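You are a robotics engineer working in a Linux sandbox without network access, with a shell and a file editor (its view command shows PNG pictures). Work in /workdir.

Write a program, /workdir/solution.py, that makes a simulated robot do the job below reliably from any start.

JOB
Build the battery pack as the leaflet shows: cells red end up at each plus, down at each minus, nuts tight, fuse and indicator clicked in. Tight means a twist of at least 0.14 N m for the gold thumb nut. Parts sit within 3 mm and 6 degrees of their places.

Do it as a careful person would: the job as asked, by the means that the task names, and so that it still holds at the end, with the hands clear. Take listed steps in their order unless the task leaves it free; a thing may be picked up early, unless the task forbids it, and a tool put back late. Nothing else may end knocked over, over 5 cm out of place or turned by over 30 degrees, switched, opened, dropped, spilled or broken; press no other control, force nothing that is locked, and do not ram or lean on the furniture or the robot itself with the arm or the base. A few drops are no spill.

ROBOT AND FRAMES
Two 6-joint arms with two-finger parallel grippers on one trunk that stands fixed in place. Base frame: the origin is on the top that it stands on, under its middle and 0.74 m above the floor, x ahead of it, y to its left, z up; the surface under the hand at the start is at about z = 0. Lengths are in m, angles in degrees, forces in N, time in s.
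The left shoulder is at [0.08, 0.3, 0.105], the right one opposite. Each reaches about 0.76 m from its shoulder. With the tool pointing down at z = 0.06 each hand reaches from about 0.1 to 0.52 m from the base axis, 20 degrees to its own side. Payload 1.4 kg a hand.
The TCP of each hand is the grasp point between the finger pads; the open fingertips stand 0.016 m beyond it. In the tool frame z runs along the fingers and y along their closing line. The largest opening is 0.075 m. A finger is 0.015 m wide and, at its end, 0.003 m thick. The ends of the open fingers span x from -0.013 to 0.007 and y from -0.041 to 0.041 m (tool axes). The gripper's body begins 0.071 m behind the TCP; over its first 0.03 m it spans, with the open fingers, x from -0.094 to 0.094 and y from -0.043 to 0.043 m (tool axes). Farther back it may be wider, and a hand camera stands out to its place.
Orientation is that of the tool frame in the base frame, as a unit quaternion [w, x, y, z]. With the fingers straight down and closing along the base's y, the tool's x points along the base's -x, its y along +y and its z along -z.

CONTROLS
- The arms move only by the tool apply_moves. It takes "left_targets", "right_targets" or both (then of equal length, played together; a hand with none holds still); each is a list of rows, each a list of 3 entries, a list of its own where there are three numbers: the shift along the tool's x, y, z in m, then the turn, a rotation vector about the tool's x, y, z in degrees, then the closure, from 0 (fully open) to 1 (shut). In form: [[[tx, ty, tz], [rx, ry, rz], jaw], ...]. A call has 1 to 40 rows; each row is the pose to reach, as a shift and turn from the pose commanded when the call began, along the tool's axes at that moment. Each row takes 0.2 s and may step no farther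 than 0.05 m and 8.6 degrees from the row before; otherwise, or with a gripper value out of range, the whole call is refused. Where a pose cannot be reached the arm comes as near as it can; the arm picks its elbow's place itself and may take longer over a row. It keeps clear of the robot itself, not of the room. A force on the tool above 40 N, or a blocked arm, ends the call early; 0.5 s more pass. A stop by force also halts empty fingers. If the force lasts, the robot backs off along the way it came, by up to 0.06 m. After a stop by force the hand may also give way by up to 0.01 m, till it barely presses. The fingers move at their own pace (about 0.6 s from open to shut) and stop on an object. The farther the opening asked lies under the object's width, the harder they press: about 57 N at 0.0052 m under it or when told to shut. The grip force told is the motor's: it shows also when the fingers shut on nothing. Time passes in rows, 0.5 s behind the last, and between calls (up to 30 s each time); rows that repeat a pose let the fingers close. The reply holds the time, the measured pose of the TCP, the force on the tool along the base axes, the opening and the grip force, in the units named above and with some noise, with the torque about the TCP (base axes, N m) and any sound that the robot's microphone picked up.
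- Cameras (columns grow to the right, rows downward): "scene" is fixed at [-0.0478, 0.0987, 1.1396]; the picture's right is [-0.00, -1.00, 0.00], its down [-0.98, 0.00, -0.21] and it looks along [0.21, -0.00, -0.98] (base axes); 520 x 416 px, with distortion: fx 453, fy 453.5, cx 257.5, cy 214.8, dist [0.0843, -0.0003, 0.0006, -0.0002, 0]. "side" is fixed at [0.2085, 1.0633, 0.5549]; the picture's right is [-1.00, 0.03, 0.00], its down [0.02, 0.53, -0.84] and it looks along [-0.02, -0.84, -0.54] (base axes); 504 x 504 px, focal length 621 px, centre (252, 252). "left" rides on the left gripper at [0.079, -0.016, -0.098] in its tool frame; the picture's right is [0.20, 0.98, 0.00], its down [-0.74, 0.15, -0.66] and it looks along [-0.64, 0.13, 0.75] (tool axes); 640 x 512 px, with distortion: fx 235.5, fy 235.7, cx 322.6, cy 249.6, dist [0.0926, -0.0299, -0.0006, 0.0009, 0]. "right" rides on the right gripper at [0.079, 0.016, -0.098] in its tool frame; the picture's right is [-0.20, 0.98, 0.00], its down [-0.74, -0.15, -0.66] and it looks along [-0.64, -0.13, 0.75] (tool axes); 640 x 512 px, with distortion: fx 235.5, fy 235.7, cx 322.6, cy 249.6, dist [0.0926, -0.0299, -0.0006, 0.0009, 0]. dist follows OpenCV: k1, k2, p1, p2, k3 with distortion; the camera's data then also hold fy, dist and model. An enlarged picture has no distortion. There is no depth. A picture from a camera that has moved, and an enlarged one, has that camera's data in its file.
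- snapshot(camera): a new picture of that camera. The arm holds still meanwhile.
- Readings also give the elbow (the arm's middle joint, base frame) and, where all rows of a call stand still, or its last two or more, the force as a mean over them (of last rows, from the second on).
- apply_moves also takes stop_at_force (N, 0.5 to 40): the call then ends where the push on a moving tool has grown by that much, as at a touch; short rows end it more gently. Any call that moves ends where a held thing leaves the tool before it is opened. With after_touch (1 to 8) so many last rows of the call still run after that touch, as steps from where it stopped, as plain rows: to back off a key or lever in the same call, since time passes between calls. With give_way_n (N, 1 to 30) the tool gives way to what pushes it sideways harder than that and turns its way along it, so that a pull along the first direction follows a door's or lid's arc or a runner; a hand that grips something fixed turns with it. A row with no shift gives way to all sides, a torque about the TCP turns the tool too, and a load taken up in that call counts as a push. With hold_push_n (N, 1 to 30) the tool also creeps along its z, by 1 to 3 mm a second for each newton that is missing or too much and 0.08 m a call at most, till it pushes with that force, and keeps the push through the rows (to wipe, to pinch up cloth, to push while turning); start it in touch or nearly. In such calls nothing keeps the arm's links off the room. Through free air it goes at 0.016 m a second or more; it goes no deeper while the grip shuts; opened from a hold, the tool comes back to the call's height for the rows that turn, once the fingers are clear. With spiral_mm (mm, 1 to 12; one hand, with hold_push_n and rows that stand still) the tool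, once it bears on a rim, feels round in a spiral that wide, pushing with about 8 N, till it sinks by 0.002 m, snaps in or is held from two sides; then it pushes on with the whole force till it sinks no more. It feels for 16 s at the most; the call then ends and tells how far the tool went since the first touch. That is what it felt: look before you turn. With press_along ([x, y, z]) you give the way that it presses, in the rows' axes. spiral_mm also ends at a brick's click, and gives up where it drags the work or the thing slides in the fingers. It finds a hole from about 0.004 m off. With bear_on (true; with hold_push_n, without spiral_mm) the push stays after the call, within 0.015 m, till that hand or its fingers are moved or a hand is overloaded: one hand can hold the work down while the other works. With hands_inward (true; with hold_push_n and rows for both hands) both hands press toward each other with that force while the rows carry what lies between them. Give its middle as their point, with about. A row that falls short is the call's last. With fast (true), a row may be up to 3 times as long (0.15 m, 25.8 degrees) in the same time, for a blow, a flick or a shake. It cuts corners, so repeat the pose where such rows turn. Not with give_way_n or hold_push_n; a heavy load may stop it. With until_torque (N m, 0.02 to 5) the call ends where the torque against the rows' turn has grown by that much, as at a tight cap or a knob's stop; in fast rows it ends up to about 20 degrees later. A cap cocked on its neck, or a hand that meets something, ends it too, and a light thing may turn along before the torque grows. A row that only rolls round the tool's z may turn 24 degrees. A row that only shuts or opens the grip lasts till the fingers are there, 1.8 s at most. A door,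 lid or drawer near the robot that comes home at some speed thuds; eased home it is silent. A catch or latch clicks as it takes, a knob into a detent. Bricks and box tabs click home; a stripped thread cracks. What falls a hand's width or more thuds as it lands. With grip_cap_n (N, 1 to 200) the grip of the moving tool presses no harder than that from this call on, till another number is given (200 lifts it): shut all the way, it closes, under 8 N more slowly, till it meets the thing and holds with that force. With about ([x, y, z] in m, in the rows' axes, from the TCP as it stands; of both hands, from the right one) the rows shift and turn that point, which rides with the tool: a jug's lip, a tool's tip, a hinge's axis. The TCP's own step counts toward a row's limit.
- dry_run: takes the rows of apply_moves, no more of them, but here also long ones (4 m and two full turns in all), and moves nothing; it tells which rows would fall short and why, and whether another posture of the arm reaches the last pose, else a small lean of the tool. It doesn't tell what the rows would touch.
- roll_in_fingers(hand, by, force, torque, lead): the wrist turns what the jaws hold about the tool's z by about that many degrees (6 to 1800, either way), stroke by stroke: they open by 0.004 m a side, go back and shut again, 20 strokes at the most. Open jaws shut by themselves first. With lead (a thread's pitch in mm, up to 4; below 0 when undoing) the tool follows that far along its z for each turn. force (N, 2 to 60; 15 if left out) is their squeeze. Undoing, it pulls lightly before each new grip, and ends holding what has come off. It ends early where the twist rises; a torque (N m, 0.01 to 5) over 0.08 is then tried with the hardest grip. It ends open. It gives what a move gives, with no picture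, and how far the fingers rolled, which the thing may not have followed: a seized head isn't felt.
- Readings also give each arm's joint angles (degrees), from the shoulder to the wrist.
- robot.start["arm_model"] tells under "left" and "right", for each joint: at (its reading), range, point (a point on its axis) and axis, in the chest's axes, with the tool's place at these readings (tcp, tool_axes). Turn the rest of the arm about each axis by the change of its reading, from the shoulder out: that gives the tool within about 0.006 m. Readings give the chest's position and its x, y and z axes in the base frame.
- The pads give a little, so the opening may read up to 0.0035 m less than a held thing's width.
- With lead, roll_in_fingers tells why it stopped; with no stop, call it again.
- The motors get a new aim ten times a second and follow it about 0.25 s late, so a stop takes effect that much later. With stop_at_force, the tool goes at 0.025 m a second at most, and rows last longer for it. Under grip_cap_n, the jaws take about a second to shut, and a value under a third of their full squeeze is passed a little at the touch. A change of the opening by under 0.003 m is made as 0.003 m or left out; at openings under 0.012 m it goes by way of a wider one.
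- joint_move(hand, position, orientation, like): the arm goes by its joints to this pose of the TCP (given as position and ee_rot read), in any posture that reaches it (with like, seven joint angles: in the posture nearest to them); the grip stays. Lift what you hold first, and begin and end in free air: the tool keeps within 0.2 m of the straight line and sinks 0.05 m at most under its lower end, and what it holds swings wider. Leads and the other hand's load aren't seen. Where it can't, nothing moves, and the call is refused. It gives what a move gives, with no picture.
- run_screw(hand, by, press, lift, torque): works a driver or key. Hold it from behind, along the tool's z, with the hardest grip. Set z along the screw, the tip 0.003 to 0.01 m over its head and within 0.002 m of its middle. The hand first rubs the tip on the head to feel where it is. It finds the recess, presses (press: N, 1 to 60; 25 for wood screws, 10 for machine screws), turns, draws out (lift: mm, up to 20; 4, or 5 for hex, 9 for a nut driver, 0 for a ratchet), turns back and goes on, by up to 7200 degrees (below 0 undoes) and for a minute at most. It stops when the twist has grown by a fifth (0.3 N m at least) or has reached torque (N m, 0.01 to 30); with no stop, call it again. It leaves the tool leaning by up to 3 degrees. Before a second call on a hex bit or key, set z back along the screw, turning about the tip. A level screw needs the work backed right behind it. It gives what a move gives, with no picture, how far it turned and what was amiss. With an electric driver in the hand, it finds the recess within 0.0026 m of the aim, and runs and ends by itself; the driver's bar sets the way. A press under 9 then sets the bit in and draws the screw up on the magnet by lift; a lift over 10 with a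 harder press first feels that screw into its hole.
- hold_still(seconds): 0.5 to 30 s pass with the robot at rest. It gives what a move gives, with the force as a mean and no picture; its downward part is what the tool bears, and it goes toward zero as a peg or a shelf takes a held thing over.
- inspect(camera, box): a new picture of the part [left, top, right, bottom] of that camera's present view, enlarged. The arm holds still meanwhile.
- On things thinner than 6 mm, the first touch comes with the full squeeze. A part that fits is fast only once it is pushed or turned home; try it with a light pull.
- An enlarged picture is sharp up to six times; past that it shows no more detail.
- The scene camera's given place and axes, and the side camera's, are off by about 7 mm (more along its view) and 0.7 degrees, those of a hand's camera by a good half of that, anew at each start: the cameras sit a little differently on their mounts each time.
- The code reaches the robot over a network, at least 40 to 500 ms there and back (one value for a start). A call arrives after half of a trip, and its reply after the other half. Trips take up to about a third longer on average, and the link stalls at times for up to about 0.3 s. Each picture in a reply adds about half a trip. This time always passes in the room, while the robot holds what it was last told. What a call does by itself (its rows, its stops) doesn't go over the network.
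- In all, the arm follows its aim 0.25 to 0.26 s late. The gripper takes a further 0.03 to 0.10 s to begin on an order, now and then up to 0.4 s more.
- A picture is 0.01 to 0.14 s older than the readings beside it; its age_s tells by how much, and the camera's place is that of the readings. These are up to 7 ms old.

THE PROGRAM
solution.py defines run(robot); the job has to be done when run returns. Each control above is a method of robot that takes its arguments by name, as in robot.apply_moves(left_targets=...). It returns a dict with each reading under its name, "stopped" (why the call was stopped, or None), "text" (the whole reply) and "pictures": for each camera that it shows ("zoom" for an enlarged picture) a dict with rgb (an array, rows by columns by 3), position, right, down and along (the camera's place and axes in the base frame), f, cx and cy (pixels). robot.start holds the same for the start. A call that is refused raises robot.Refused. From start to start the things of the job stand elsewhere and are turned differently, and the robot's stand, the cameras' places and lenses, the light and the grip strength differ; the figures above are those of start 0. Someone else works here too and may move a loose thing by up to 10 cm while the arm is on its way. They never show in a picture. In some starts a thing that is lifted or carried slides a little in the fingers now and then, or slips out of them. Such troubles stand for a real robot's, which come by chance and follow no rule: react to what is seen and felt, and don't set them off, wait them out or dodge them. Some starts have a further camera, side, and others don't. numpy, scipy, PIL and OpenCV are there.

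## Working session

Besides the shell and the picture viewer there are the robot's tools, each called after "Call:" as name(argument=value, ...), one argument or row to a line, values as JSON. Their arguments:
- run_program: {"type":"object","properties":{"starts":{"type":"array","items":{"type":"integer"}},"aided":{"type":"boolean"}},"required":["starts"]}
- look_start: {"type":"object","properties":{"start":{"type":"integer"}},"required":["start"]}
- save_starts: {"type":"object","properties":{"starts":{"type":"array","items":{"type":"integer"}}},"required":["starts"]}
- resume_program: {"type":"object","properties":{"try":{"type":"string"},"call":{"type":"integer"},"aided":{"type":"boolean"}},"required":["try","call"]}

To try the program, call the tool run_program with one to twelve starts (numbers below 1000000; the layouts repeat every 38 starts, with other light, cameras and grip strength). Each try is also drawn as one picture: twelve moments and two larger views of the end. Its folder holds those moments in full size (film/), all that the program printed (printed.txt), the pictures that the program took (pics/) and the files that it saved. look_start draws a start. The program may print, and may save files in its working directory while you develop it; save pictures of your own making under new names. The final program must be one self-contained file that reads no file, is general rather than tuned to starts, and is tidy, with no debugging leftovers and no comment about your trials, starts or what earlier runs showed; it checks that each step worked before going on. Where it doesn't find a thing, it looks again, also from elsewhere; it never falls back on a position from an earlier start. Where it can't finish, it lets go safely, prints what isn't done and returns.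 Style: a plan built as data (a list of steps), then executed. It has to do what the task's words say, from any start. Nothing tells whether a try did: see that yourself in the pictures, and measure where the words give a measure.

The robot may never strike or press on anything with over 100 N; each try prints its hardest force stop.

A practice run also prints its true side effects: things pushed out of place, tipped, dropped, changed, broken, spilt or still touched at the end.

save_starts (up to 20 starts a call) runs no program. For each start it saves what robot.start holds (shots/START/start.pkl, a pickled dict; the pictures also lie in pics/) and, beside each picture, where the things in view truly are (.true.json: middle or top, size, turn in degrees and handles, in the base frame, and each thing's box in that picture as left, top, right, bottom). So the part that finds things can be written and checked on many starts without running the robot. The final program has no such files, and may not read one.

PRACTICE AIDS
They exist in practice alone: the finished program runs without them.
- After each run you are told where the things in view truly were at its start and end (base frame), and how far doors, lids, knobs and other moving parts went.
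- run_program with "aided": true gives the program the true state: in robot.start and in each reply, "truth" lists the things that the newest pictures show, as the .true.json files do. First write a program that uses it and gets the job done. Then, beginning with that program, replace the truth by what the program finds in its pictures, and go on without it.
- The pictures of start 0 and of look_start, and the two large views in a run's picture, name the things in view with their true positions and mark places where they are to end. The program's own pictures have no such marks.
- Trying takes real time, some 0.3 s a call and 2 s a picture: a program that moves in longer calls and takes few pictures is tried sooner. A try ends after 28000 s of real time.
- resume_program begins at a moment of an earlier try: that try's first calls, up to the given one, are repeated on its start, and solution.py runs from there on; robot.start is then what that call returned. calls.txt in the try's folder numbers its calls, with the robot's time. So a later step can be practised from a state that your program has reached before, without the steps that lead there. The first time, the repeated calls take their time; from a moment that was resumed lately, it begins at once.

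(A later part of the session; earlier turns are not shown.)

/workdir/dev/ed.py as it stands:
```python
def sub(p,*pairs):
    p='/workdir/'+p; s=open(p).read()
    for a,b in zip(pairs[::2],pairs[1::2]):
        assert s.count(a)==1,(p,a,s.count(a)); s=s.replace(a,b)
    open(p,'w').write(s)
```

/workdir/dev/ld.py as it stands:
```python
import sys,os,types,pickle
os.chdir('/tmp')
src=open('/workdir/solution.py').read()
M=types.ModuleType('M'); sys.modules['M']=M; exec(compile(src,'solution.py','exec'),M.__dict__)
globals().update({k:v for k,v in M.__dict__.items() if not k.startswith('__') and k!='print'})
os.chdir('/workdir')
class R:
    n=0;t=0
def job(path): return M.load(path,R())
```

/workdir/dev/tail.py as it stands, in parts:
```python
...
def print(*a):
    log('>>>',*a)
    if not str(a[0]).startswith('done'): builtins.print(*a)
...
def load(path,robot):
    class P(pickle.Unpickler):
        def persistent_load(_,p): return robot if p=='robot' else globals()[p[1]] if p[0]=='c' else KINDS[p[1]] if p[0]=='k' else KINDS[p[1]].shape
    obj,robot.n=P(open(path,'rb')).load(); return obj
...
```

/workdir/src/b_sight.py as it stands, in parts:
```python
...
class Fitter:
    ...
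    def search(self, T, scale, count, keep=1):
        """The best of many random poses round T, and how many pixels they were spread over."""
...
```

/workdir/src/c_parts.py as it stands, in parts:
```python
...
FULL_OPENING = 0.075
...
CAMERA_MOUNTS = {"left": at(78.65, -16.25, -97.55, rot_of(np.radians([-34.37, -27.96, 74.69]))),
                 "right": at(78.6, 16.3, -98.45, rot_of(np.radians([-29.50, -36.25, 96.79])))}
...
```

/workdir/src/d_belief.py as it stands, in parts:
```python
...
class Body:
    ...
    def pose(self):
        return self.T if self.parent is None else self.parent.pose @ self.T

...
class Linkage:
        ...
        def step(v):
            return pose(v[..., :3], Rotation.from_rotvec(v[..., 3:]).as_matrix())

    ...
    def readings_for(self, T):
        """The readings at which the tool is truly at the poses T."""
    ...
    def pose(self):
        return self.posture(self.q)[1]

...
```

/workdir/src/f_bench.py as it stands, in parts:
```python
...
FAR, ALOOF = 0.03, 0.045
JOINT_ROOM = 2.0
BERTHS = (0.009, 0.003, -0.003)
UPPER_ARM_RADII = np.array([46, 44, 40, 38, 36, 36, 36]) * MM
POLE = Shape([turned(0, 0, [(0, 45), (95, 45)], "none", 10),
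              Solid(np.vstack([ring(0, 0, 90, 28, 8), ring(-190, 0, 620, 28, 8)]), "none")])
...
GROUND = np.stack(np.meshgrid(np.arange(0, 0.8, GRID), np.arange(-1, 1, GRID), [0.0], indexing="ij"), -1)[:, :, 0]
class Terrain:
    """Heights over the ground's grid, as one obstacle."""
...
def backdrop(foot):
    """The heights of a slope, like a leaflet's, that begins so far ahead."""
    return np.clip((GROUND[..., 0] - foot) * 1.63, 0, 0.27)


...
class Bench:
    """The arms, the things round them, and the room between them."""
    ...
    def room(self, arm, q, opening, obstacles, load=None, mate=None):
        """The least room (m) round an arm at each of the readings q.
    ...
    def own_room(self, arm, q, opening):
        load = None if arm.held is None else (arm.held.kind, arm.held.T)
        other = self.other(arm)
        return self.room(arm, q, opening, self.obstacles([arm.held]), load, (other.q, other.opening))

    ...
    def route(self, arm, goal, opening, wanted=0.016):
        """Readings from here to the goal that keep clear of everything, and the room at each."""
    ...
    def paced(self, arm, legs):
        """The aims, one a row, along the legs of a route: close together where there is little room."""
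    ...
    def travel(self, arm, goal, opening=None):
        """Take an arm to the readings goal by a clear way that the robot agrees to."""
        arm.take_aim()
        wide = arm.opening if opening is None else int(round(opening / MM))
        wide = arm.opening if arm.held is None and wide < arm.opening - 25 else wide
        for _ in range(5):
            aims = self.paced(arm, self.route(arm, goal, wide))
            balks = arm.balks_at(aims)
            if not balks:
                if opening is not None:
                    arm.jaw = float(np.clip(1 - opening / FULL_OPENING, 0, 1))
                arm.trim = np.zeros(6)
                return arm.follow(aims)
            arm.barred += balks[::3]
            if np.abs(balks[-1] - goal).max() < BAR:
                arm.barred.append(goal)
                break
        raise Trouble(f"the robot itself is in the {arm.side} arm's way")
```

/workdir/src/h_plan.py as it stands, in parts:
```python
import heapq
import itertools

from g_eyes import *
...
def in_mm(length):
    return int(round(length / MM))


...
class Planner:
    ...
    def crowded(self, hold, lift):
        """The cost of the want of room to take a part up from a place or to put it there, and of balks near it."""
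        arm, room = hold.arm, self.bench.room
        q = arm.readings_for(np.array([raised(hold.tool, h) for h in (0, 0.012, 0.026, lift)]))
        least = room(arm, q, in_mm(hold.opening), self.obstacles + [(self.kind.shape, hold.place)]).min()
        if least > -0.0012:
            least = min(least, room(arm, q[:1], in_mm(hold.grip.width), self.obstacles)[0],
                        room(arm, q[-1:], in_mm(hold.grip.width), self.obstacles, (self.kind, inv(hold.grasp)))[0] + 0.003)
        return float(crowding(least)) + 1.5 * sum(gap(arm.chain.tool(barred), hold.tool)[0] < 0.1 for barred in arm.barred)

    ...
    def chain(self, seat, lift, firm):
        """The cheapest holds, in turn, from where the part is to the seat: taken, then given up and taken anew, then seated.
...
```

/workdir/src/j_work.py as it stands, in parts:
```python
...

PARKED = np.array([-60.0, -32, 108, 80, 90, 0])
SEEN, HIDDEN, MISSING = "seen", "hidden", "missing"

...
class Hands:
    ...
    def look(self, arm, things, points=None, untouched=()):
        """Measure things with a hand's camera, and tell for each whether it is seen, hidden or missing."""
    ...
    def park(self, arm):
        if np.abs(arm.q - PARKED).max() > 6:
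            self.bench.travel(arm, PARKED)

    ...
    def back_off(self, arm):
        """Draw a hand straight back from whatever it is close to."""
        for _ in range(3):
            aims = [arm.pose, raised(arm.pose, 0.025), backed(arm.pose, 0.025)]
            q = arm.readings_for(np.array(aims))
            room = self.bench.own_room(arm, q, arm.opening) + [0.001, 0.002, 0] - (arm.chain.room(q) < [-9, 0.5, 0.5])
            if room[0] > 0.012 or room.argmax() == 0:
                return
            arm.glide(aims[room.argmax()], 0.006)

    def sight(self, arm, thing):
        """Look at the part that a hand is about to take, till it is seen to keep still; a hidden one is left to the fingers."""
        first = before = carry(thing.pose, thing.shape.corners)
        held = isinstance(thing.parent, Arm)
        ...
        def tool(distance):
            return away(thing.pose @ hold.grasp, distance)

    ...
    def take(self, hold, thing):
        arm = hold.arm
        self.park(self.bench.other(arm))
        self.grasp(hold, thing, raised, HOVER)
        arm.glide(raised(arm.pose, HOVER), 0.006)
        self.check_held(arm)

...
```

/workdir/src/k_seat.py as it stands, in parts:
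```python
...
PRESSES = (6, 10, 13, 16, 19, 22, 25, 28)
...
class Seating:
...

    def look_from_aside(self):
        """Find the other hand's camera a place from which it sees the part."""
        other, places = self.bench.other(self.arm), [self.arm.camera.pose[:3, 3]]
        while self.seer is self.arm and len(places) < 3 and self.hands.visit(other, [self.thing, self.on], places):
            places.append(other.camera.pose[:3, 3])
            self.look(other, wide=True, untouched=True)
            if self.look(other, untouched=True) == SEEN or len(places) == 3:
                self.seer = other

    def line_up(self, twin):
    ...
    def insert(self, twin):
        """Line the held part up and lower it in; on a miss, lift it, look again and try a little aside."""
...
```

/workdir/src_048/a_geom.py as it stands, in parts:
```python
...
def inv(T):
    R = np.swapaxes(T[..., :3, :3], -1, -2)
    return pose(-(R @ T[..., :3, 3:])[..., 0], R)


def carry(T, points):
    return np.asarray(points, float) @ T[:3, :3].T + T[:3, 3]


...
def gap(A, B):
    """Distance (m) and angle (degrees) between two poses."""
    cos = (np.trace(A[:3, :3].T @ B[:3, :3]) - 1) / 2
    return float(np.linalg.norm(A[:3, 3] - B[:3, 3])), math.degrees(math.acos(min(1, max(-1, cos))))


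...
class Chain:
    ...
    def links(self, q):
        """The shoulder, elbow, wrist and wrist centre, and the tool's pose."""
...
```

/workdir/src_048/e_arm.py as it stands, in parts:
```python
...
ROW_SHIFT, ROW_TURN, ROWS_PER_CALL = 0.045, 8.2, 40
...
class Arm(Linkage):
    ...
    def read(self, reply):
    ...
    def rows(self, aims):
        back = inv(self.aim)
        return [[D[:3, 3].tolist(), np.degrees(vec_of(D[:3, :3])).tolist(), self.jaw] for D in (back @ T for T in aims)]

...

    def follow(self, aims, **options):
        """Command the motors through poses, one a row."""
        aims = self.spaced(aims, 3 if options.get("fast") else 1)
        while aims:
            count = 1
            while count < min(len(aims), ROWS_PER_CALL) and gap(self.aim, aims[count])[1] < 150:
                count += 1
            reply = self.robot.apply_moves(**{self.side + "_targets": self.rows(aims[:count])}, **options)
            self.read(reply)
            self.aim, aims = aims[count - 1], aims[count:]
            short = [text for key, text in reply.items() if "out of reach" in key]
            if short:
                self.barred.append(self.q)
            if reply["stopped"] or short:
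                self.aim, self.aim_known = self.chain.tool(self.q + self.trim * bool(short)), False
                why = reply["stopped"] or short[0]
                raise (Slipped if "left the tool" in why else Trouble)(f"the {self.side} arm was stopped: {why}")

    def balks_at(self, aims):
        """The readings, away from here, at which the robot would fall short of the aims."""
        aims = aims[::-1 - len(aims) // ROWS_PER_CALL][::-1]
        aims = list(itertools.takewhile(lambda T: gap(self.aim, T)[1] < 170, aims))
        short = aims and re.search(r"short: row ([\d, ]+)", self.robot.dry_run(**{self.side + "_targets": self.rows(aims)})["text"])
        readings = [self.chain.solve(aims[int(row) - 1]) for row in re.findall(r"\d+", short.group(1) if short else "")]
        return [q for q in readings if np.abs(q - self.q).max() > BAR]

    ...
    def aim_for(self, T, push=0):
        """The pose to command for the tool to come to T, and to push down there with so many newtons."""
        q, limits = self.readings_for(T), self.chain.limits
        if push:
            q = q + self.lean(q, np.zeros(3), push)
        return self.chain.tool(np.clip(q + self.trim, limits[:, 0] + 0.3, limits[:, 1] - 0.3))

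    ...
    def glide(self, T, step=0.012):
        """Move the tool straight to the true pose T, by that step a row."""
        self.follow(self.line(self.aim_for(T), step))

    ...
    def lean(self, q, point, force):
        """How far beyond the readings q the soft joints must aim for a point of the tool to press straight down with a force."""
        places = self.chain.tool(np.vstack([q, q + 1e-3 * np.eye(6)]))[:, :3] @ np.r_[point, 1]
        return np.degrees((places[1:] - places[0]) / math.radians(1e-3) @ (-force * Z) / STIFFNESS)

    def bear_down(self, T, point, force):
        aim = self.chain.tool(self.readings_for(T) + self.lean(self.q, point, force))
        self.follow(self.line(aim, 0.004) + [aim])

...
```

```bash
cd /workdir; grep -v -E "creep|pack " runs/053_start66/log.txt | awk '/STEP 11/{f=1} f' | head -24 | cut -c1-200; for s in 49 61; do grep -B7 -A5 ">>> .*other arm" runs/053_start$s/log.txt | cut -c1-170; done
```

```text
c1123 t1184 STEP 11 fuse clicked in real 1962
c1126 t1187   find fuse orange left 0.96@0.18,0.33 0.95@0.18,0.33 0.60@0.15,0.35 0.51@0.17,0.33
c1126 t1187   found ['fuse'] missing []
c1126 t1187   plan fuse [178.3  332.66   4.99] L+87@12_R+100@12~Lf+0@19 21.1 43s
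c1129 t1220     look l fus 0.94/128 d0.3 a0.8
c1132 t1222     look l fus 0.94/125 d0.3 a0.5
c1134 t1226     gripped w 23.7 F 11
c1135 t1228   plan fuse [176.05 330.86  36.66] L+87@12_R+100@12~Lf+0@19 18.7 9s
c1138 t1243    !! apply_moves {'left hand out of reach, approached as far as the arm can': 'row 12 (row 12: the arm would meet the other arm; short by 0.005 m and 1.0 degrees)'} None
c1138 t1243 >>> fuse clicked in: the left arm was stopped: row 12 (row 12: the arm would meet the other arm; short by 0.005 m and 1.0 degrees)
c1142 t1248    !! apply_moves {'left hand out of reach, approached as far as the arm can': 'row 1 (row 1: the arm would meet the other arm; short by 0.005 m and 0.0 degrees)'} None
c1142 t1248 >>> fuse clicked in: the left arm was stopped: row 1 (row 1: the arm would meet the other arm; short by 0.005 m and 0.0 degrees)
c1146 t1252    !! apply_moves {'left hand out of reach, approached as far as the arm can': 'row 1 (row 1: the arm would meet the other arm; short by 0.005 m and 0.0 degrees)'} None
c1146 t1252 >>> fuse clicked in: the left arm was stopped: row 1 (row 1: the arm would meet the other arm; short by 0.005 m and 0.0 degrees)
c1150 t1256    !! apply_moves {'left hand out of reach, approached as far as the arm can': 'row 1 (row 1: the arm would meet the other arm; short by 0.005 m and 0.0 degrees)'} None
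c1150 t1256 >>> fuse clicked in: the left arm was stopped: row 1 (row 1: the arm would meet the other arm; short by 0.005 m and 0.0 degrees)
c1154 t1260    !! apply_moves {'left hand out of reach, approached as far as the arm can': 'row 1 (row 1: the arm would meet the other arm; short by 0.005 m and 0.0 degrees)'} None
c1154 t1260 >>> fuse clicked in: the left arm was stopped: row 1 (row 1: the arm would meet the other arm; short by 0.005 m and 0.0 degrees)
c1158 t1264    !! apply_moves {'left hand out of reach, approached as far as the arm can': 'row 1 (row 1: the arm would meet the other arm; short by 0.005 m and 0.0 degrees)'} None
c1158 t1264 >>> fuse clicked in: the left arm was stopped: row 1 (row 1: the arm would meet the other arm; short by 0.005 m and 0.0 degrees)
c1162 t1268    !! apply_moves {'left hand out of reach, approached as far as the arm can': 'row 1 (row 1: the arm would meet the other arm; short by 0.005 m and 0.0 degrees)'} None
c1162 t1268 >>> fuse clicked in: the left arm was stopped: row 1 (row 1: the arm would meet the other arm; short by 0.005 m and 0.0 degrees)
c1166 t1272    !! apply_moves {'left hand out of reach, approached as far as the arm can': 'row 1 (row 1: the arm would meet the other arm; short by 0.005 m and 0.0 degrees)'} None
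c1166 t1272 >>> fuse clicked in: the left arm was stopped: row 1 (row 1: the arm would meet the other arm; short by 0.005 m and 0.0 degrees)
c1178 t1223     doubt 10.1 0.29 F [-0.7 -0.3 -0.2]
c1179 t1224     creep 7.1 2.88 F [1.1 1.8 2.2]
c1180 t1226     creep 6.9 2.32 F [0.4 0.6 0.3]
c1181 t1227     creep 6.7 2.22 F [0.2 1.6 2.8]
c1182 t1228     creep 6.5 1.99 F [0.6 1.4 5. ]
c1183 t1229     creep 6.3 1.82 F [0.5 1.3 4.3]
c1184 t1230    !! apply_moves {'right hand out of reach, approached as far as the arm can': 'row 3 (row 3: the arm would meet the other arm; short by 0.006 m and 1.0 degr
c1185 t1231 >>> fuse clicked in: the right arm was stopped: row 3 (row 3: the arm would meet the other arm; short by 0.006 m and 1.0 degrees)
c1189 t1236   plan fuse [320.61 -21.24  93.54] Rf+0@18~L+125@10~Rf-30@19 21.2 12s
c1195 t1260     look r fus 1.00/35 d0.1 a0.2
c1198 t1263     look l fus 0.93/97 d1.7 a0.3
c1202 t1266     look l fus 0.95/93 d0.5 a0.2
c1207 t1272     gripped w 24.0 F 58
c1890 t2460     creep 5.7 2.25 F [0.1 1.9 9.9]
c1892 t2462     look l fus 0.76/52 d2.4 a0.2; bas 0.95/27 d0.1 a0.0; bri 0.96/267 d0.0 a0.0
c1892 t2462     seen 5.6 0.70 F [-0.9  2.2 17. ]
c1893 t2464    !! apply_moves {'right hand out of reach, approached as far as the arm can': 'row 1 (row 1: the arm would meet the other arm; short by 0.004 m and 0.0 degr
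c1894 t2464     look l fus 0.76/54 d0.1 a0.1; bas 0.97/25 d0.0 a0.0; bri 0.95/268 d0.0 a0.0
c1894 t2464     firm 5.8 0.96 F [-1.1  1.1 18.8]
c1895 t2466    !! apply_moves {'right hand out of reach, approached as far as the arm can': 'row 1 (row 1: the arm would meet the other arm; short by 0.005 m and 0.0 degr
c1896 t2468 >>> fuse clicked in: the right arm was stopped: row 1 (row 1: the arm would meet the other arm; short by 0.005 m and 0.0 degrees)
c1900 t2473   plan fuse [291.72   3.24  82.25] Rf+8@20 8.5 1s
c1908 t2489     look r fus 0.79/33 d2.4 a1.8
c1909 t2489     look r fus 0.84/18 d0.0 a0.0; bas 0.99/208 d1.8 a0.2; bri 0.84/227 d0.2 a0.1
c1913 t2494     look r fus 0.81/36 d0.2 a0.2; bas 0.99/116 d0.6 a0.1; bri 0.92/146 d0.2 a0.1
c1913 t2494     doubt 13.4 0.84 F [0.4 1.4 0.2]
```

```bash
cd /workdir; sed -n 1136,1146p runs/053_start66/calls.txt | cut -c1-260; grep -h "other arm" runs/0*/log.txt | grep -c "!!"; grep -l "other arm" runs/0*/log.txt | tr '\n' ' '; ls runs/053_start66/film | tail -4
```

```text
1136 1235.9 s dry_run
1137 1240.4 s apply_moves
1138 1243.4 s apply_moves
1139 1244.5 s hold_still
1140 1245.7 s hold_still
1141 1246.7 s apply_moves
1142 1247.6 s apply_moves
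1143 1248.7 s hold_still
1144 1249.8 s hold_still
1145 1250.8 s apply_moves
1146 1251.7 s apply_moves
28
runs/038_start6/log.txt runs/041_start31/log.txt runs/052_start21/log.txt runs/053_start49/log.txt runs/053_start61/log.txt runs/053_start66/log.txt 08_804s.png
09_940s.png
10_1158s.png
11_1291s.png
```

View /workdir/runs/053_start66/film.png

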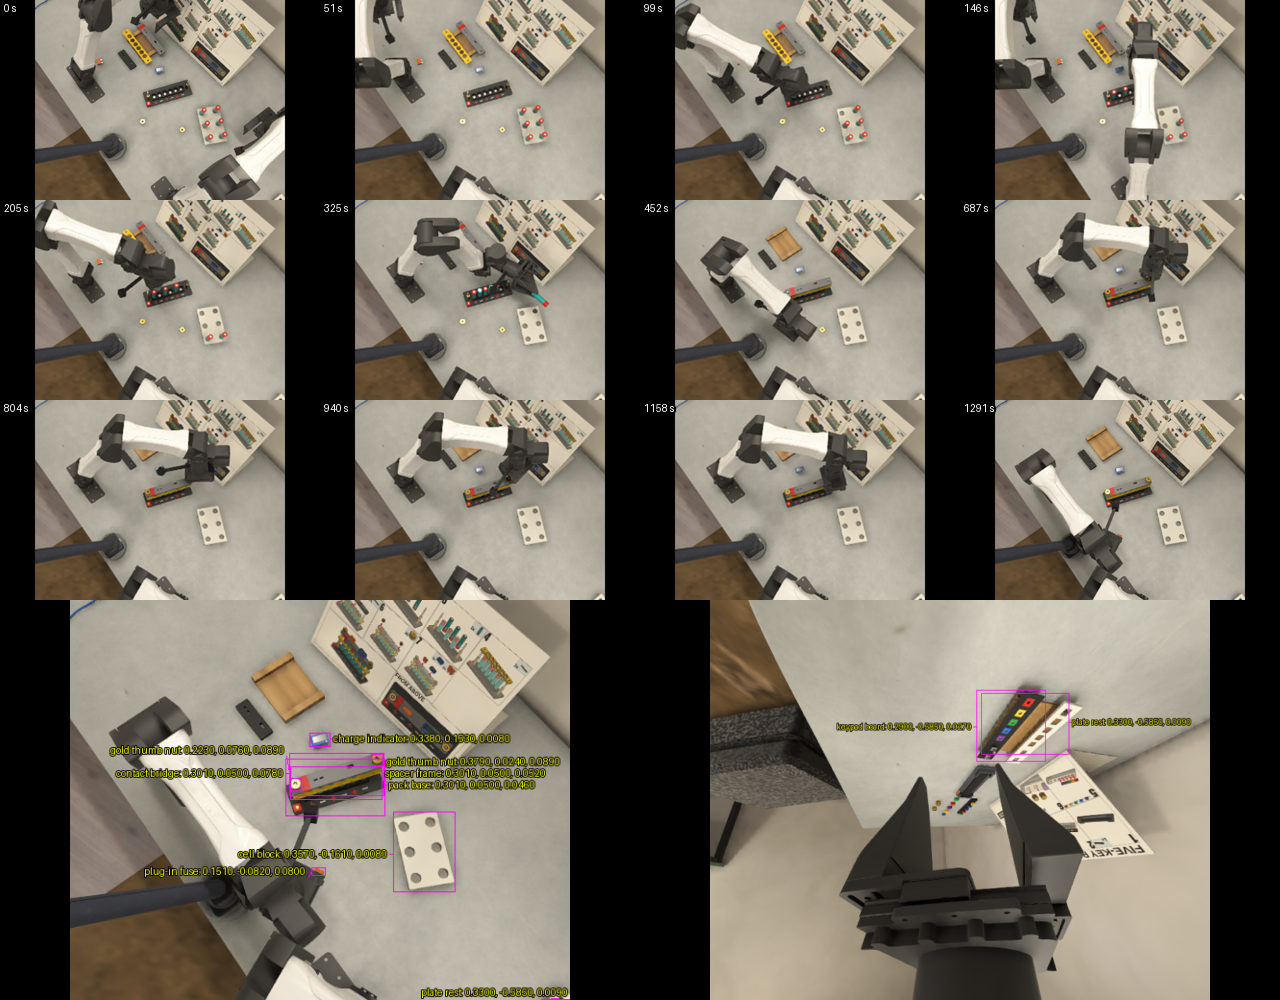

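```bash
cd /workdir; grep -l "other arm" runs/*/printed.txt runs/*/*.pkl 2>/dev/null | head -20; head -c 1500 dev/selfc.py; echo; echo ----; head -c 900 dev/selff.py; echo; sed -n 100,187p src/a_geom.py; sed -n 168,192p src/c_parts.py
```

```text
runs/028_start4/printed.txt
runs/038_start6/printed.txt
runs/041_start31/printed.txt
runs/052_start21/printed.txt
runs/053_start49/printed.txt
runs/053_start61/printed.txt
runs/053_start66/printed.txt
runs/029_start7/log.pkl
runs/034_start1/rec.pkl
runs/035_start6/rec.pkl
runs/039_start10/rec.pkl
import sys,re; sys.path[:0]=['/workdir/src','/workdir/dev']
from drv import *
log,start=pickle.load(open('runs/029_start7/log.pkl','rb'))
class F: pass
F.start=start; b=Bench(F); L,R=b.arms
def parts(ql,q):
    jl,Tl=L.chain.links(ql); jr,Tr=R.chain.links(q); out=[]
    def hh(Ta,sa,Tb,sb,na,nb):
        sk=np.vstack([s.skin(.005) for s in hand_shape(sa,75).solids[na]]); return Shape(hand_shape(sb,75).solids[nb]).distance(carry(inv(Tb)@Ta,sk),.2).min()
    f,bd=slice(0,4),slice(4,None)
    out=[hh(Tr,'right',Tl,'left',f,f),min(hh(Tr,'right',Tl,'left',f,bd),hh(Tl,'left',Tr,'right',f,bd)),hh(Tr,'right',Tl,'left',bd,bd)]
    bl,br=ball_chain(jl),ball_chain(jr)
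    out+=[min(from_balls(carry(Tr,hand_skin('right',75)[0]),0,*bl),from_balls(carry(Tl,hand_skin('left',75)[0]),0,*br)),from_balls(*bl,*br)]
    return np.array(out)*1000
for ql,Q,t in log:
    m=re.search(r'short: row ([\d, ]+) \(row \d+: ([^;]*)',t)
    if not m: 
        p=parts(ql,Q[-1])
        if p.min()<25: print('free ',p.round())
        continue
    rows=[int(x) for x in m[1].split(',')]
    if 'meet' in m[2] and rows[0]>1: print('stop',rows[0],parts(ql,Q[rows[0]-1]).round(),m[2][-18:])

----
import sys; sys.path.insert(0,'/workdir/dev')
from off import *
import re
from scipy.optimize import least_squares
D=[]
def add(b,side,own,Q,t,oq,op):
    a=b.arms[side=='right']; tg=a if own else b.other(a)
    m=re.search(r'short: row ([\d, ]+) \(row \d+: ([^;]*)',t)
    if m and 'meet' not in m[2]: return
    r=int(m[1].split(',')[0]) if m else None
    if r==1: return
    q=(Q[r-1]+Q[r-2])/2 if r else Q[-1]
    J,T=a.chain.links(q); Jt=J if own else tg.chain.links(oq)[0]; sw=tg.chain.sense[0]*(q if own else oq)[0]
    if POLE.distance(carry(T,hand_skin(side,op)[0]),.2).min()<.03 or POLE.distance(ball_chain(J)[0],.2).min()<.07: return
    M=np.diag([1,-1 if side=='left' else 1,1,1.])
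    D.append((M@inv(T),tg.chain.foot,Jt[0],Jt[1],rot(Z,sw)[:,1],op,own,bool(r),side,q,oq))
b=Bench(Fake(6))
for side,o,Q,t,oq in pickle.load(open('runs/035_start6/rec.pkl','rb')): add(b,side,o,Q,t,oq,45)


def spread_of(shift, turn, R=np.eye(3)):
    """A covariance from likely shifts (mm) and turns (degrees), for a thing turned by R from their axes."""
    A = adjoint(pose(R=R.T))
    return A @ np.diag(np.r_[np.broadcast_to(shift, 3) * MM, np.radians(np.broadcast_to(turn, 3))] ** 2) @ A.T


# -------------------------------------------------------------- kinematics

class Chain:
    """One arm's six joints (degrees), measured out from the robot's arm model."""

    def __init__(self, model, chest):
        keep = [0, 1, 3, 4, 5, 6]
        points = np.array(model["point"], float)[keep]
        axes = np.array([unit(model["axis"][j]) for j in keep])
        tcp = np.array(model["tcp"], float)
        self.limits = np.array(model["range"], float)[keep]
        square = [0, 0, 90, 90, 90, 0]
        for j, k in enumerate(keep):
            R = rot(axes[j], square[j] - model["at"][k])
            points[j + 1:] = points[j] + (points[j + 1:] - points[j]) @ R.T
            axes[j + 1:] = axes[j + 1:] @ R.T
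            tcp = points[j] + R @ (tcp - points[j])
        points, tcp = points + chest, tcp + chest
        self.foot = np.r_[points[0, :2], 0]
        self.sense = np.sign([axes[0, 2], axes[4, 0], axes[5, 2]])
        self.shoulder = np.array([points[1, 0] - points[0, 0], points[1, 2]])
        fore = points[3] - points[2]
        self.lengths = np.array([points[2, 2] - points[1, 2], math.hypot(fore[0], fore[2]),
                                 points[3, 2] - points[4, 2]])
        self.crook = math.degrees(math.atan2(fore[0], fore[2])) - 90
        self.limits[2, 0] = max(self.limits[2, 0], 13 - self.crook)
        self.wrist = np.array([tcp[0] - points[5, 0], 0, tcp[2] - points[4, 2]])

    def links(self, q):
        """The shoulder, elbow, wrist and wrist centre, and the tool's pose."""
        q = np.asarray(q, float)
        swing = rot(Z, self.sense[0] * q[..., 0])
        pitch = np.cumsum(q[..., 1:4], -1)
        a = np.radians(pitch + [0, self.crook, 0])
        steps = self.lengths[:, None] * np.stack([np.sin(a), np.cos(a)], -1)
        plane = self.shoulder + np.cumsum(np.concatenate([0 * steps[..., :1, :], steps], -2), -2)
        joints = plane[..., :1] * swing[..., None, :, 0] + plane[..., 1:] * Z + self.foot
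        R = (swing @ rot(Y, pitch[..., 2] - 180) @ rot(X, self.sense[1] * (q[..., 4] - 90))
             @ rot(Z, self.sense[2] * q[..., 5]))
        return joints, pose(joints[..., 3, :] + R @ self.wrist, R @ DOWN)

    def tool(self, q):
        return self.links(q)[1]

    def solve(self, T):
        """The elbow-up joint angles for tool poses, whatever the limits (too far gives a straight elbow)."""
        R = T[..., :3, :3] @ DOWN
        centre = T[..., :3, 3] - R @ self.wrist - self.foot
        swing = np.degrees(np.arctan2(centre[..., 1], centre[..., 0]))
        M = rot(Z, -swing) @ R
        pitch = (np.degrees(np.arctan2(M[..., 0, 2], M[..., 2, 2])) + 250) % 360 - 70
        side = -np.degrees(np.arcsin(np.clip(M[..., 1, 2], -1, 1)))
        roll = np.degrees(np.arctan2(M[..., 1, 0], M[..., 1, 1]))
        upper, fore, neck = self.lengths
        r = np.hypot(centre[..., 0], centre[..., 1]) - neck * np.sin(np.radians(pitch)) - self.shoulder[0]
        h = centre[..., 2] - neck * np.cos(np.radians(pitch)) - self.shoulder[1]
        cos = (r * r + h * h - upper ** 2 - fore ** 2) / (2 * upper * fore)
        bend = np.arccos(np.clip(cos, -1, 1))
        lift = np.degrees(np.arctan2(r, h) - np.arctan2(fore * np.sin(bend), upper + fore * np.cos(bend)))
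        elbow = np.degrees(bend) - self.crook
        return np.stack([self.sense[0] * swing, lift, elbow, pitch - lift - elbow,
                         90 + self.sense[1] * side, self.sense[2] * roll], -1)

    def room(self, q):
        """Degrees to the nearest joint limit (below zero: beyond it); a straight wrist counts as one."""
        room = np.minimum(q - self.limits[:, 0], self.limits[:, 1] - q)
        return (room - [0, 0, 0, 0, 12, 0]).min(-1)

    def loads(self, q):
        """Roughly the torques (N m) that the arm's weight puts on its joints."""
        joints, T = self.links(q)
        swing = rot(Z, self.sense[0] * q[..., 0])
        hand = T[..., :3, 3] + T[..., :3, :3] @ [-0.02, 0, -0.09]
        out = lambda p: ((p - self.foot) * swing[..., 0]).sum(-1)
        r = [out(joints[..., k, :]) for k in range(4)] + [out(hand)]
        moment = np.cross(hand - joints[..., 3, :], -9.0 * Z)
        side_axis = (swing @ rot(Y, q[..., 1:4].sum(-1) - 180))[..., 0] * self.sense[1]
        wrist = 4.0 * (r[3] - r[2]) + 9.0 * (r[4] - r[2])
        elbow = wrist + 22.0 * (r[2] - r[1])
        return np.stack([0 * wrist, elbow + 34.0 * (r[1] - r[0]), elbow, wrist, (moment * side_axis).sum(-1),
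                         -(moment * T[..., :3, 2]).sum(-1) * self.sense[2]], -1)


@lru_cache(maxsize=None)
def hand_shape(side, opening):
    """The gripper in its tool frame for an opening in mm: fingertips first, then finger blades, then the rest."""
    def section(sign, z, far, near, thick):
        y = opening / 2 + 0.035 * (16 - max(z, -42))
        return [[far, sign * y, z], [near, sign * y, z], [near, sign * (y + thick), z], [far + thick, sign * (y + thick), z]]

    solids = [Solid(section(sign, *upper) + section(sign, *lower), "dark" if k < 2 else "none")
              for k, (upper, lower) in enumerate(zip(FINGER, FINGER[1:])) for sign in (-1, 1)]
    y = CAMERA_MOUNTS[side][1, 3] / MM
    return Shape(solids + [block(-44, 0, -90, -62, 104, max(86, opening + 52), "none"),
                           turned(-44, 0, [(-170, 32), (-90, 32)], "none", 12), block(-82, 0, -112, -88, 28, 40, "none"),
                           block(80, y, -118, -92, 26, 26, "none"), block(28, y / 2, -128, -106, 84, 30, "none")])


@lru_cache(maxsize=None)
def hand_skin(side, opening):
    """Points on the gripper, and the room that each should be given."""
    sizes = [(3.5, 0.0)] * 2 + [(7, 1.5)] * 2 + [(13, 5.0)] * 7
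    skins = [(solid.skin(spacing * MM), room * MM) for solid, (spacing, room) in zip(hand_shape(side, opening).solids, sizes)]
    return np.vstack([p for p, _ in skins]), np.concatenate([np.full(len(p), room) for p, room in skins])
```

```bash
cd /workdir; cat > /tmp/probe.py <<'E'

def run(robot):
    b=Bench(robot); L,R=b.arms; rng=np.random.default_rng(1); rec=[]
    b.clutter=Terrain(np.maximum(backdrop(0.45), 0.1 * (GROUND[..., 0] > 0.05)))
    def rand(arm,n):
        q=rng.uniform([-20,-40,50,0,40,-110],[95,55,140,84,140,110],(n,6)); T=arm.chain.tool(q)
        return q[(arm.chain.room(q)>4)&(T[:,2,3]>.08)&(T[:,0,3]>.1)&(T[:,0,3]<.42)]
    b.travel(L,np.array([-20.,-10,90,80,90,0]))
    for k in range(14):
        if k<2: goal=PARKED
        else:
            c=rand(R,400); c=c[(R.chain.tool(c)[:,2,3]>.15)&(R.chain.tool(c)[:,1,3]<.08)]; goal=c[b.own_room(R,c,75)>.02][0]
        try: b.travel(R,goal)
        except Trouble as e: builtins.print(e); continue
        c=rand(L,3000); far=b.room(L,c,75,[(POLE,pose())]); near=b.room(L,c,75,[],None,(R.q,75))
        c=c[(far>.005)&(near<0)][:45]
        for q in c:
            s=np.r_[np.linspace(0.15,.6,6),np.linspace(.62,1,34)]
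            Q=L.q+s[:,None]*(q-L.q); aims=list(L.chain.tool(Q))
            if gap(L.aim,aims[-1])[1]>165: continue
            t=robot.dry_run(left_targets=L.rows(aims))['text']; rec.append((Q,R.q.copy(),t))
    pickle.dump((rec,{k:v for k,v in robot.start.items() if k!='pictures'}),open('rec.pkl','wb')); builtins.print(len(rec))
E
python3 dev/build.py dev /tmp/probe.py
```

```text
3048 lines
```

Call:
run_program(
  starts=[66],
)

```text
start 66: the program ran to its end; ended at 133 s after 445 calls; force stops 0; side effects: none; picture: runs/054_start66/film.png
truly, at the start (base frame, m): pack base middle [0.301, 0.049, 0.046], turned -20.0 degrees; lithium cell middle [0.357, -0.102, 0.037], turned -117.0 degrees; lithium cell middle [0.334, -0.149, 0.037], turned -117.0 degrees; lithium cell middle [0.31, -0.195, 0.037], turned -117.0 degrees; lithium cell middle [0.405, -0.127, 0.037], turned -117.0 degrees; lithium cell middle [0.382, -0.173, 0.037], turned -117.0 degrees; lithium cell middle [0.358, -0.219, 0.037], turned -117.0 degrees; spacer frame middle [0.323, 0.293, 0.02], turned -91.0 degrees; contact bridge middle [0.393, 0.291, 0.021], turned -91.0 degrees; gold thumb nut middle [0.148, 0.014, 0.007], turned 8.0 degrees; gold thumb nut middle [0.253, -0.107, 0.007], turned -56.0 degrees; plug-in fuse middle [0.157, 0.337, 0.005], turned -111.0 degrees; charge indicator middle [0.338, 0.153, 0.008], turned -20.0 degrees; frame rest middle [0.358, 0.292, 0.008], turned -91.0 degrees; fuse holder middle [0.255, 0.275, 0.005], turned -90.0 degrees; cell block middle [0.358, -0.161, 0.008], turned -117.0 degrees
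truly, at the end (base frame, m): pack base middle [0.301, 0.049, 0.046], turned -20.0 degrees; lithium cell middle [0.357, -0.102, 0.037], turned -117.0 degrees; lithium cell middle [0.334, -0.149, 0.037], turned -117.0 degrees; lithium cell middle [0.31, -0.195, 0.037], turned -117.0 degrees; lithium cell middle [0.405, -0.127, 0.037], turned -117.0 degrees; lithium cell middle [0.382, -0.173, 0.037], turned -117.0 degrees; lithium cell middle [0.358, -0.219, 0.037], turned -117.0 degrees; spacer frame middle [0.323, 0.293, 0.02], turned -91.0 degrees; contact bridge middle [0.393, 0.291, 0.021], turned -91.0 degrees; gold thumb nut middle [0.148, 0.014, 0.007], turned 8.0 degrees; gold thumb nut middle [0.253, -0.107, 0.007], turned -56.0 degrees; plug-in fuse middle [0.157, 0.337, 0.005], turned -111.0 degrees; charge indicator middle [0.338, 0.153, 0.008], turned -20.0 degrees; fuse holder middle [0.255, 0.275, 0.005], turned -90.0 degrees; frame rest middle [0.358, 0.292, 0.008], turned -91.0 degrees; leaflet middle [0.58, 0.154, 0.133], turned -85.0 degrees
411
```

```bash
cd /workdir; cat > /tmp/oa.py <<'E'
import sys,re,collections; sys.path.insert(0,'/workdir/dev')
from ld import *
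rec,start=pickle.load(open('runs/054_start66/rec.pkl','rb'))
class F: pass
F.start=start; b=Bench(F); L,R=b.arms
print(collections.Counter(re.sub(r'[\d.]+','#',(re.search(r'short: row [\d, ]+ \(row \d+: ([^;)]*)',t) or [0,'free'])[1]) for _,_,t in rec))
def segs(arm,q):
    J,T=arm.chain.links(q); p=[J[0],J[1],J[2],J[3],carry(T,np.array([-.044,0,-.09])),carry(T,np.array([-.0,0,0]))]
    return [np.linspace(a,c,12) for a,c in zip(p,p[1:])]
def D(ql,qr):
    A,B=segs(L,ql),segs(R,qr)
    return np.array([[np.linalg.norm(a[:,None]-c,axis=2).min() for c in B] for a in A])*1000
stop,free=[],[]; rooms=[]
for Q,qr,t in rec:
    m=re.search(r'short: row ([\d, ]+) \(row \d+: ([^;)]*)',t); r=int(m[1].split(',')[0]) if m else 41
    if m and 'other arm' in m[2] and r>7:
        stop.append(D(Q[r-1],qr)); rooms.append(b.room(L,Q[r-1],75,[],None,(qr,75))[0]*1000)
    free+=[D(q,qr) for q in Q[max(r-4,0):r-1]]
stop,free=np.array(stop),np.array(free); print(len(stop),len(free)); print(free.min(0).round())
ex=stop-free.min(0); k=ex.reshape(len(stop),-1).argmin(1)
for kk in np.unique(k): print(divmod(kk,5),np.sort(stop.reshape(len(stop),-1)[k==kk,kk]).round()[-8:],'room',np.sort(np.array(rooms)[k==kk]).round()[-6:])
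pickle.dump((stop,free),open('/tmp/oa.pkl','wb'))
E
python3 /tmp/oa.py
```

```text
Counter({'the arm would meet the other arm': 221, 'free': 185, "the arm can't take that pose from this posture": 3, 'joint # at its end (# is at the shoulder': 1, 'the arm is stretched': 1})
206 1233
[[324. 218. 200. 179. 139.]
 [109. 109. 116. 113.  61.]
 [108.  78.  78. 106.  56.]
 [107.  78.  78.  52.  17.]
 [ 62.  82.  61.  26.   3.]]
(np.int64(0), np.int64(0)) [321. 322. 333. 379. 398.] room [-46. -19. -10.   4.   5.]
(np.int64(0), np.int64(3)) [175.] room [11.]
(np.int64(0), np.int64(4)) [252.] room [19.]
(np.int64(1), np.int64(0)) [100.] room [-0.]
(np.int64(1), np.int64(2)) [139. 139. 142. 143. 144. 207. 215. 220.] room [-1.  4.  8. 12. 22. 30.]
(np.int64(1), np.int64(3)) [132. 132. 134. 134. 139. 143. 144. 148.] room [-24. -23. -21. -14.  -2.  -1.]
(np.int64(1), np.int64(4)) [ 83.  84.  87.  88.  90. 110. 115. 118.] room [-21. -19. -16. -10.  -4.  -3.]
(np.int64(2), np.int64(0)) [ 99. 105. 108. 114. 116. 120. 123. 140.] room [-29. -14.  -5.  -2.   5.   6.]
(np.int64(2), np.int64(3)) [177. 180. 180. 181. 183. 188. 190. 195.] room [10. 12. 13. 13. 13. 14.]
(np.int64(2), np.int64(4)) [ 97.  98.  99. 100. 100. 108. 108. 113.] room [-4.  1.  1.  1. 11. 11.]
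(np.int64(3), np.int64(0)) [115. 117. 120. 122. 126. 165. 177. 224.] room [-39. -34. -21. -19.  -0.  10.]
(np.int64(3), np.int64(1)) [74.] room [-39.]
(np.int64(3), np.int64(2)) [104. 108. 112. 113. 120. 128. 164. 177.] room [-44. -33. -32. -20.  11.  19.]
(np.int64(3), np.int64(3)) [43. 71.] room [-43. -36.]
(np.int64(3), np.int64(4)) [18. 19. 42. 54.] room [-45. -37. -36. -27.]
(np.int64(4), np.int64(0)) [ 62.  88. 145.] room [-43. -24. -22.]
(np.int64(4), np.int64(1)) [ 93.  98.  99. 108. 122. 129. 155. 172.] room [-22. -22. -13.   0.   8.  15.]
(np.int64(4), np.int64(2)) [ 96. 103. 105. 118. 124. 138. 142. 149.] room [-10.  -4.  -1.   2.  14.  16.]
```

```bash
cd /workdir; cat > /tmp/oa2.py <<'E'
exec(open('/tmp/oa.py').read().split('def segs')[0])
names=['upper','fore','neck','hand','fing','cam','bx+','bx-']
def segs(arm,q):
    J,T=arm.chain.links(q); c=lambda *p: carry(T,np.array(p)/1000.)
    cam=CAMERA_MOUNTS[arm.side][:3,3]*1000
    p=[(J[0],J[1]),(J[1],J[2]),(J[2],J[3]),(J[3],c(-44,0,-90)),(c(0,0,-60),c(0,0,10)),(c(*cam),c(*cam)),(c(0,0,-86),c(94,0,-86)),(c(0,0,-86),c(-94,0,-86))]
    return [np.linspace(a,c,14) for a,c in p]
def D(ql,qr):
    A,B=segs(L,ql),segs(R,qr)
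    d=np.array([[np.linalg.norm(a[:,None]-c,axis=2).min() for c in B] for a in A])*1000
    return np.minimum(d,d.T)
stop,free,info=[],[],[]
for Q,qr,t in rec:
    m=re.search(r'short: row ([\d, ]+) \(row \d+: ([^;)]*)',t); r=int(m[1].split(',')[0]) if m else 41
    if m and 'other arm' in m[2] and r>7: stop.append(D(Q[r-1],qr)); info.append((Q[r-1],qr,t))
    free+=[D(q,qr) for q in Q[max(r-4,0):r-1]]
stop,free=np.array(stop),np.array(free); print(names); print(free.min(0).round())
ex=(stop-free.min(0)).reshape(len(stop),-1); k=ex.argmin(1); e=ex.min(1)
print(np.histogram(e,[-99,0,3,6,10,20,40,200])[0])
print(collections.Counter((names[kk//8],names[kk%8]) for kk in k[e<3]))
for i in np.argsort(-e)[:60:6]: print(e[i].round(),info[i][0].round(),info[i][1].round(),info[i][2][-110:].replace('\n',' '))
E
python3 /tmp/oa2.py
```

```text
Counter({'the arm would meet the other arm': 221, 'free': 185, "the arm can't take that pose from this posture": 3, 'joint # at its end (# is at the shoulder': 1, 'the arm is stretched': 1})
['upper', 'fore', 'neck', 'hand', 'fing', 'cam', 'bx+', 'bx-']
[[324. 109. 108. 108.  62.  47.  31.  76.]
 [109. 109.  78.  78.  52.  70.  74.  62.]
 [108.  78.  78.  78.  47.  46.  45.  66.]
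 [108.  78.  78.  52.  15.  32.  14.  19.]
 [ 62.  52.  47.  15.   5.  17.   6.   3.]
 [ 47.  70.  46.  32.  17.  45.  22.  12.]
 [ 31.  74.  45.  14.   6.  22.  19.   3.]
 [ 76.  62.  66.  19.   3.  12.   3.   9.]]
[24  8 10 13 33 58 60]
Counter({('neck', 'fing'): 4, ('fore', 'bx+'): 3, ('upper', 'upper'): 2, ('upper', 'neck'): 2, ('fing', 'bx-'): 2, ('upper', 'hand'): 2, ('fing', 'bx+'): 2, ('neck', 'cam'): 2, ('neck', 'bx-'): 2, ('hand', 'fing'): 2, ('upper', 'fore'): 1, ('fore', 'cam'): 1, ('upper', 'fing'): 1, ('cam', 'cam'): 1, ('fore', 'hand'): 1, ('fing', 'cam'): 1, ('fore', 'fing'): 1, ('upper', 'cam'): 1, ('hand', 'hand'): 1})
97.0 [ 41.  -9.  73.  32.  82. -43.] [57.  3. 66. 77. 86. 61.]  would meet the other arm; short by 0.004 m and 1.0 degrees; no clear posture reaches the last pose from here)
78.0 [ 55.  -5.  65.  36. 128. -59.] [57.  3. 66. 77. 86. 61.]  would meet the other arm; short by 0.008 m and 1.0 degrees; another posture of the arm reaches the last pose)
63.0 [62. 49. 58. 31. 55. 55.] [ 30. -29. 107.  62. 128.  10.] aches the last pose from here; it does with the tool turned by [-14.0, 5.0, -1.0] degrees about the base axes)
56.0 [37. -7. 77. 20. 68. 16.] [57.  3. 66. 77. 86. 61.]  would meet the other arm; short by 0.007 m and 1.0 degrees; no clear posture reaches the last pose from here)
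51.0 [ 67.  18.  68.  30. 122.  10.] [ 30. -29. 107.  62. 128.  10.]  would meet the other arm; short by 0.007 m and 1.0 degrees; no clear posture reaches the last pose from here)
49.0 [ 42.  10.  83.  73. 110.  60.] [57.  3. 66. 77. 86. 61.] hes the last pose from here; it does with the tool turned by [-24.0, 13.0, -12.0] degrees about the base axes)
45.0 [ 44.  -8. 110.  18.  94.  93.] [57.  3. 66. 77. 86. 61.] ches the last pose from here; it does with the tool turned by [-14.0, 3.0, -26.0] degrees about the base axes)
43.0 [ 55.  35.  69.  25.  89. -68.] [ 15.  -9.  87.  70. 135.  87.] ches the last pose from here; it does with the tool turned by [-2.0, -10.0, 11.0] degrees about the base axes)
43.0 [ 65.  30.  65.  33. 109.  -5.] [ 30. -29. 107.  62. 128.  10.]  would meet the other arm; short by 0.013 m and 1.0 degrees; another posture of the arm reaches the last pose)
42.0 [ 52.   4.  64.  51. 108.   1.] [57.  3. 66. 77. 86. 61.]  would meet the other arm; short by 0.004 m and 1.0 degrees; no clear posture reaches the last pose from here)
```

```bash
cd /workdir; python3 - <<'E'
import sys; sys.path.insert(0,'dev')
from ed import sub
sub('src/e_arm.py','''    def balks_at(self, aims):
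        """The readings, away from here, at which the robot would fall short of the aims."""
        aims = aims[::-1 - len(aims) // ROWS_PER_CALL][::-1]
        aims = list(itertools.takewhile(lambda T: gap(self.aim, T)[1] < 170, aims))
        short = aims and re.search(r"short: row ([\\d, ]+)", self.robot.dry_run(**{self.side + "_targets": self.rows(aims)})["text"])
''','''    def rehearse(self, aims):
        """What the robot says to the aims, without moving."""
        return self.robot.dry_run(**{self.side + "_targets": self.rows(aims)})["text"]

    def balks_at(self, aims):
        """The readings, away from here, at which the robot would fall short of the aims."""
        short = re.search(r"short: row ([\\d, ]+)", self.rehearse(aims))
''','''        while aims:
            count = 1
            while count < min(len(aims), ROWS_PER_CALL) and gap(self.aim, aims[count])[1] < 150:
                count += 1
            reply''','''        while aims:
            count = self.in_one_call(aims)
            reply''',
'''    def follow(self, aims, **options):''','''    def in_one_call(self, aims):
        """How many of the aims one call can take."""
        count = 1
        while count < min(len(aims), ROWS_PER_CALL) and gap(self.aim, aims[count])[1] < 150:
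            count += 1
        return count

    def follow(self, aims, **options):''',
'''    def bear_down(self, T, point, force):
        aim = self.chain.tool(self.readings_for(T) + self.lean(self.q, point, force))
''','''    def pressing(self, T, point, force):
        return self.chain.tool(self.readings_for(T) + self.lean(self.q, point, force))

    def bear_down(self, T, point, force):
        aim = self.pressing(T, point, force)
''','import itertools\n','')
sub('src/f_bench.py','''            aims = self.paced(arm, self.route(arm, goal, wide))
            balks = arm.balks_at(aims)
            if not balks:
                if opening is not None:
                    arm.jaw = float(np.clip(1 - opening / FULL_OPENING, 0, 1))
                arm.trim = np.zeros(6)
                return arm.follow(aims)
''','''            aims = self.paced(arm, self.route(arm, goal, wide))
            while not (balks := arm.balks_at(aims[:arm.in_one_call(aims)])):
                if opening is not None:
                    arm.jaw = float(np.clip(1 - opening / FULL_OPENING, 0, 1))
                arm.trim, count = np.zeros(6), arm.in_one_call(aims)
                arm.follow(aims[:count])
                del aims[:count]
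                if not aims:
                    return
''','''JOINT_ROOM = 2.0
''','''JOINT_ROOM = 2.0
PARKED = np.array([-60.0, -32, 108, 80, 90, 0])
''')
sub('src/j_work.py','''PARKED = np.array([-60.0, -32, 108, 80, 90, 0])
''','','''            arm.glide(aims[room.argmax()], 0.006)
''','''            try:
                arm.glide(aims[room.argmax()], 0.006)
            except Trouble:
                return
''')
sub('src/h_plan.py','''            least = min(least, room(arm, q[:1], in_mm(hold.grip.width), self.obstacles)[0],
                        room(arm, q[-1:], in_mm(hold.grip.width), self.obstacles, (self.kind, inv(hold.grasp)))[0] + 0.003)
''','''            shut, load, mate = in_mm(hold.grip.width), (self.kind, inv(hold.grasp)), (PARKED, in_mm(FULL_OPENING))
            least = min(least, room(arm, q[:1], shut, self.obstacles)[0], room(arm, q[-1:], shut, self.obstacles, load, mate)[0] + 0.003)
''')
sub('src/k_seat.py','''    def look_from_aside(self):''','''    def hemmed_in(self):
        """Whether the other arm stands where this one has to go, to press the part home or to leave it."""
        home = self.arm.pressing(self.tool(-0.005), self.thing.T[:3, 3], PRESSES[-2 if self.step.firm else 0])
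        return "other arm" in self.arm.rehearse([home, self.arm.aim_for(self.tool(0.035))])

    def look_from_aside(self):''',
'''            if self.look(other, untouched=True) == SEEN or len(places) == 3:
                self.seer = other
''','''            if (self.look(other, untouched=True) == SEEN or len(places) == 3) and not self.hemmed_in():
                self.seer = other
        if self.seer is self.arm:
            self.hands.park(other)
''')
E
grep -v -E "creep|pack " runs/053_start70/log.txt | awk '/STEP 11/{f=1} f' | head -24 | cut -c1-200; ls runs/053_start70 | grep -E "^f1[12]"
```

```text
c1079 t1602 STEP 11 fuse clicked in real 2301
c1082 t1606   find fuse orange left 0.87@0.18,0.36 0.71@0.18,0.36 0.71@0.18,0.36 0.53@0.17,0.35
c1082 t1606   found ['fuse'] missing []
c1082 t1606   plan fuse [180.2  364.39   4.  ] L+112@11~Rf+20@19 11.4 5s
c1085 t1615     look l fus 0.81/121 d1.3 a0.2
c1088 t1618     look l fus 0.83/121 d0.2 a0.1
c1093 t1626     gripped w 24.4 F 55
c1095 t1628     look l fus 0.97/82 d0.6 a2.5
c1095 t1628   plan fuse [180.51 364.15  36.44] L+110@13~Rf-30@19 11.7 2s
c1097 t1634    !! apply_moves {} stopped in row 6 (left hand): the held thing left the tool; the commanded pose is now the measured one
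c1097 t1634 >>> fuse clicked in: the left arm was stopped: stopped in row 6 (left hand): the held thing left the tool; the commanded pose is now the measured one
c1113 t1644   find fuse orange scene 0.97@0.23,0.37 0.79@0.21,0.36 0.70@0.20,0.36 0.69@0.20,0.36
c1113 t1644   found ['fuse'] missing []
c1116 t1656   find fuse orange left 0.90@0.23,0.37 0.88@0.23,0.37 0.49@0.21,0.36 0.47@0.21,0.36
c1116 t1656   found ['fuse'] missing []
c1116 t1656 >>> fuse clicked in: no way was found to bring the fuse to its seat
c1123 t1697   find fuse orange left 0.89@0.23,0.37 0.62@0.21,0.36 0.60@0.20,0.36 0.59@0.21,0.36
c1123 t1697   found ['fuse'] missing []
c1123 t1697 >>> fuse clicked in: no way was found to bring the fuse to its seat
c1130 t1736   find fuse orange left 0.96@0.23,0.37 0.95@0.23,0.37 0.68@0.23,0.37 0.43@0.21,0.38
c1130 t1736   found ['fuse'] missing []
c1130 t1736   plan fuse [230.48 373.75  12.78] L+100@12~Rf-30@19 15.7 2s
c1133 t1753     look l fus 0.90/113 d1.4 a0.3
c1136 t1756     look l fus 0.96/111 d0.3 a0.1
f1113.jpg
f1116.jpg
f1123.jpg
f1130.jpg
f1153.jpg
f1160.jpg
f1167.jpg
f1174.jpg
f1181.jpg
f1188.jpg
f1195.jpg
```

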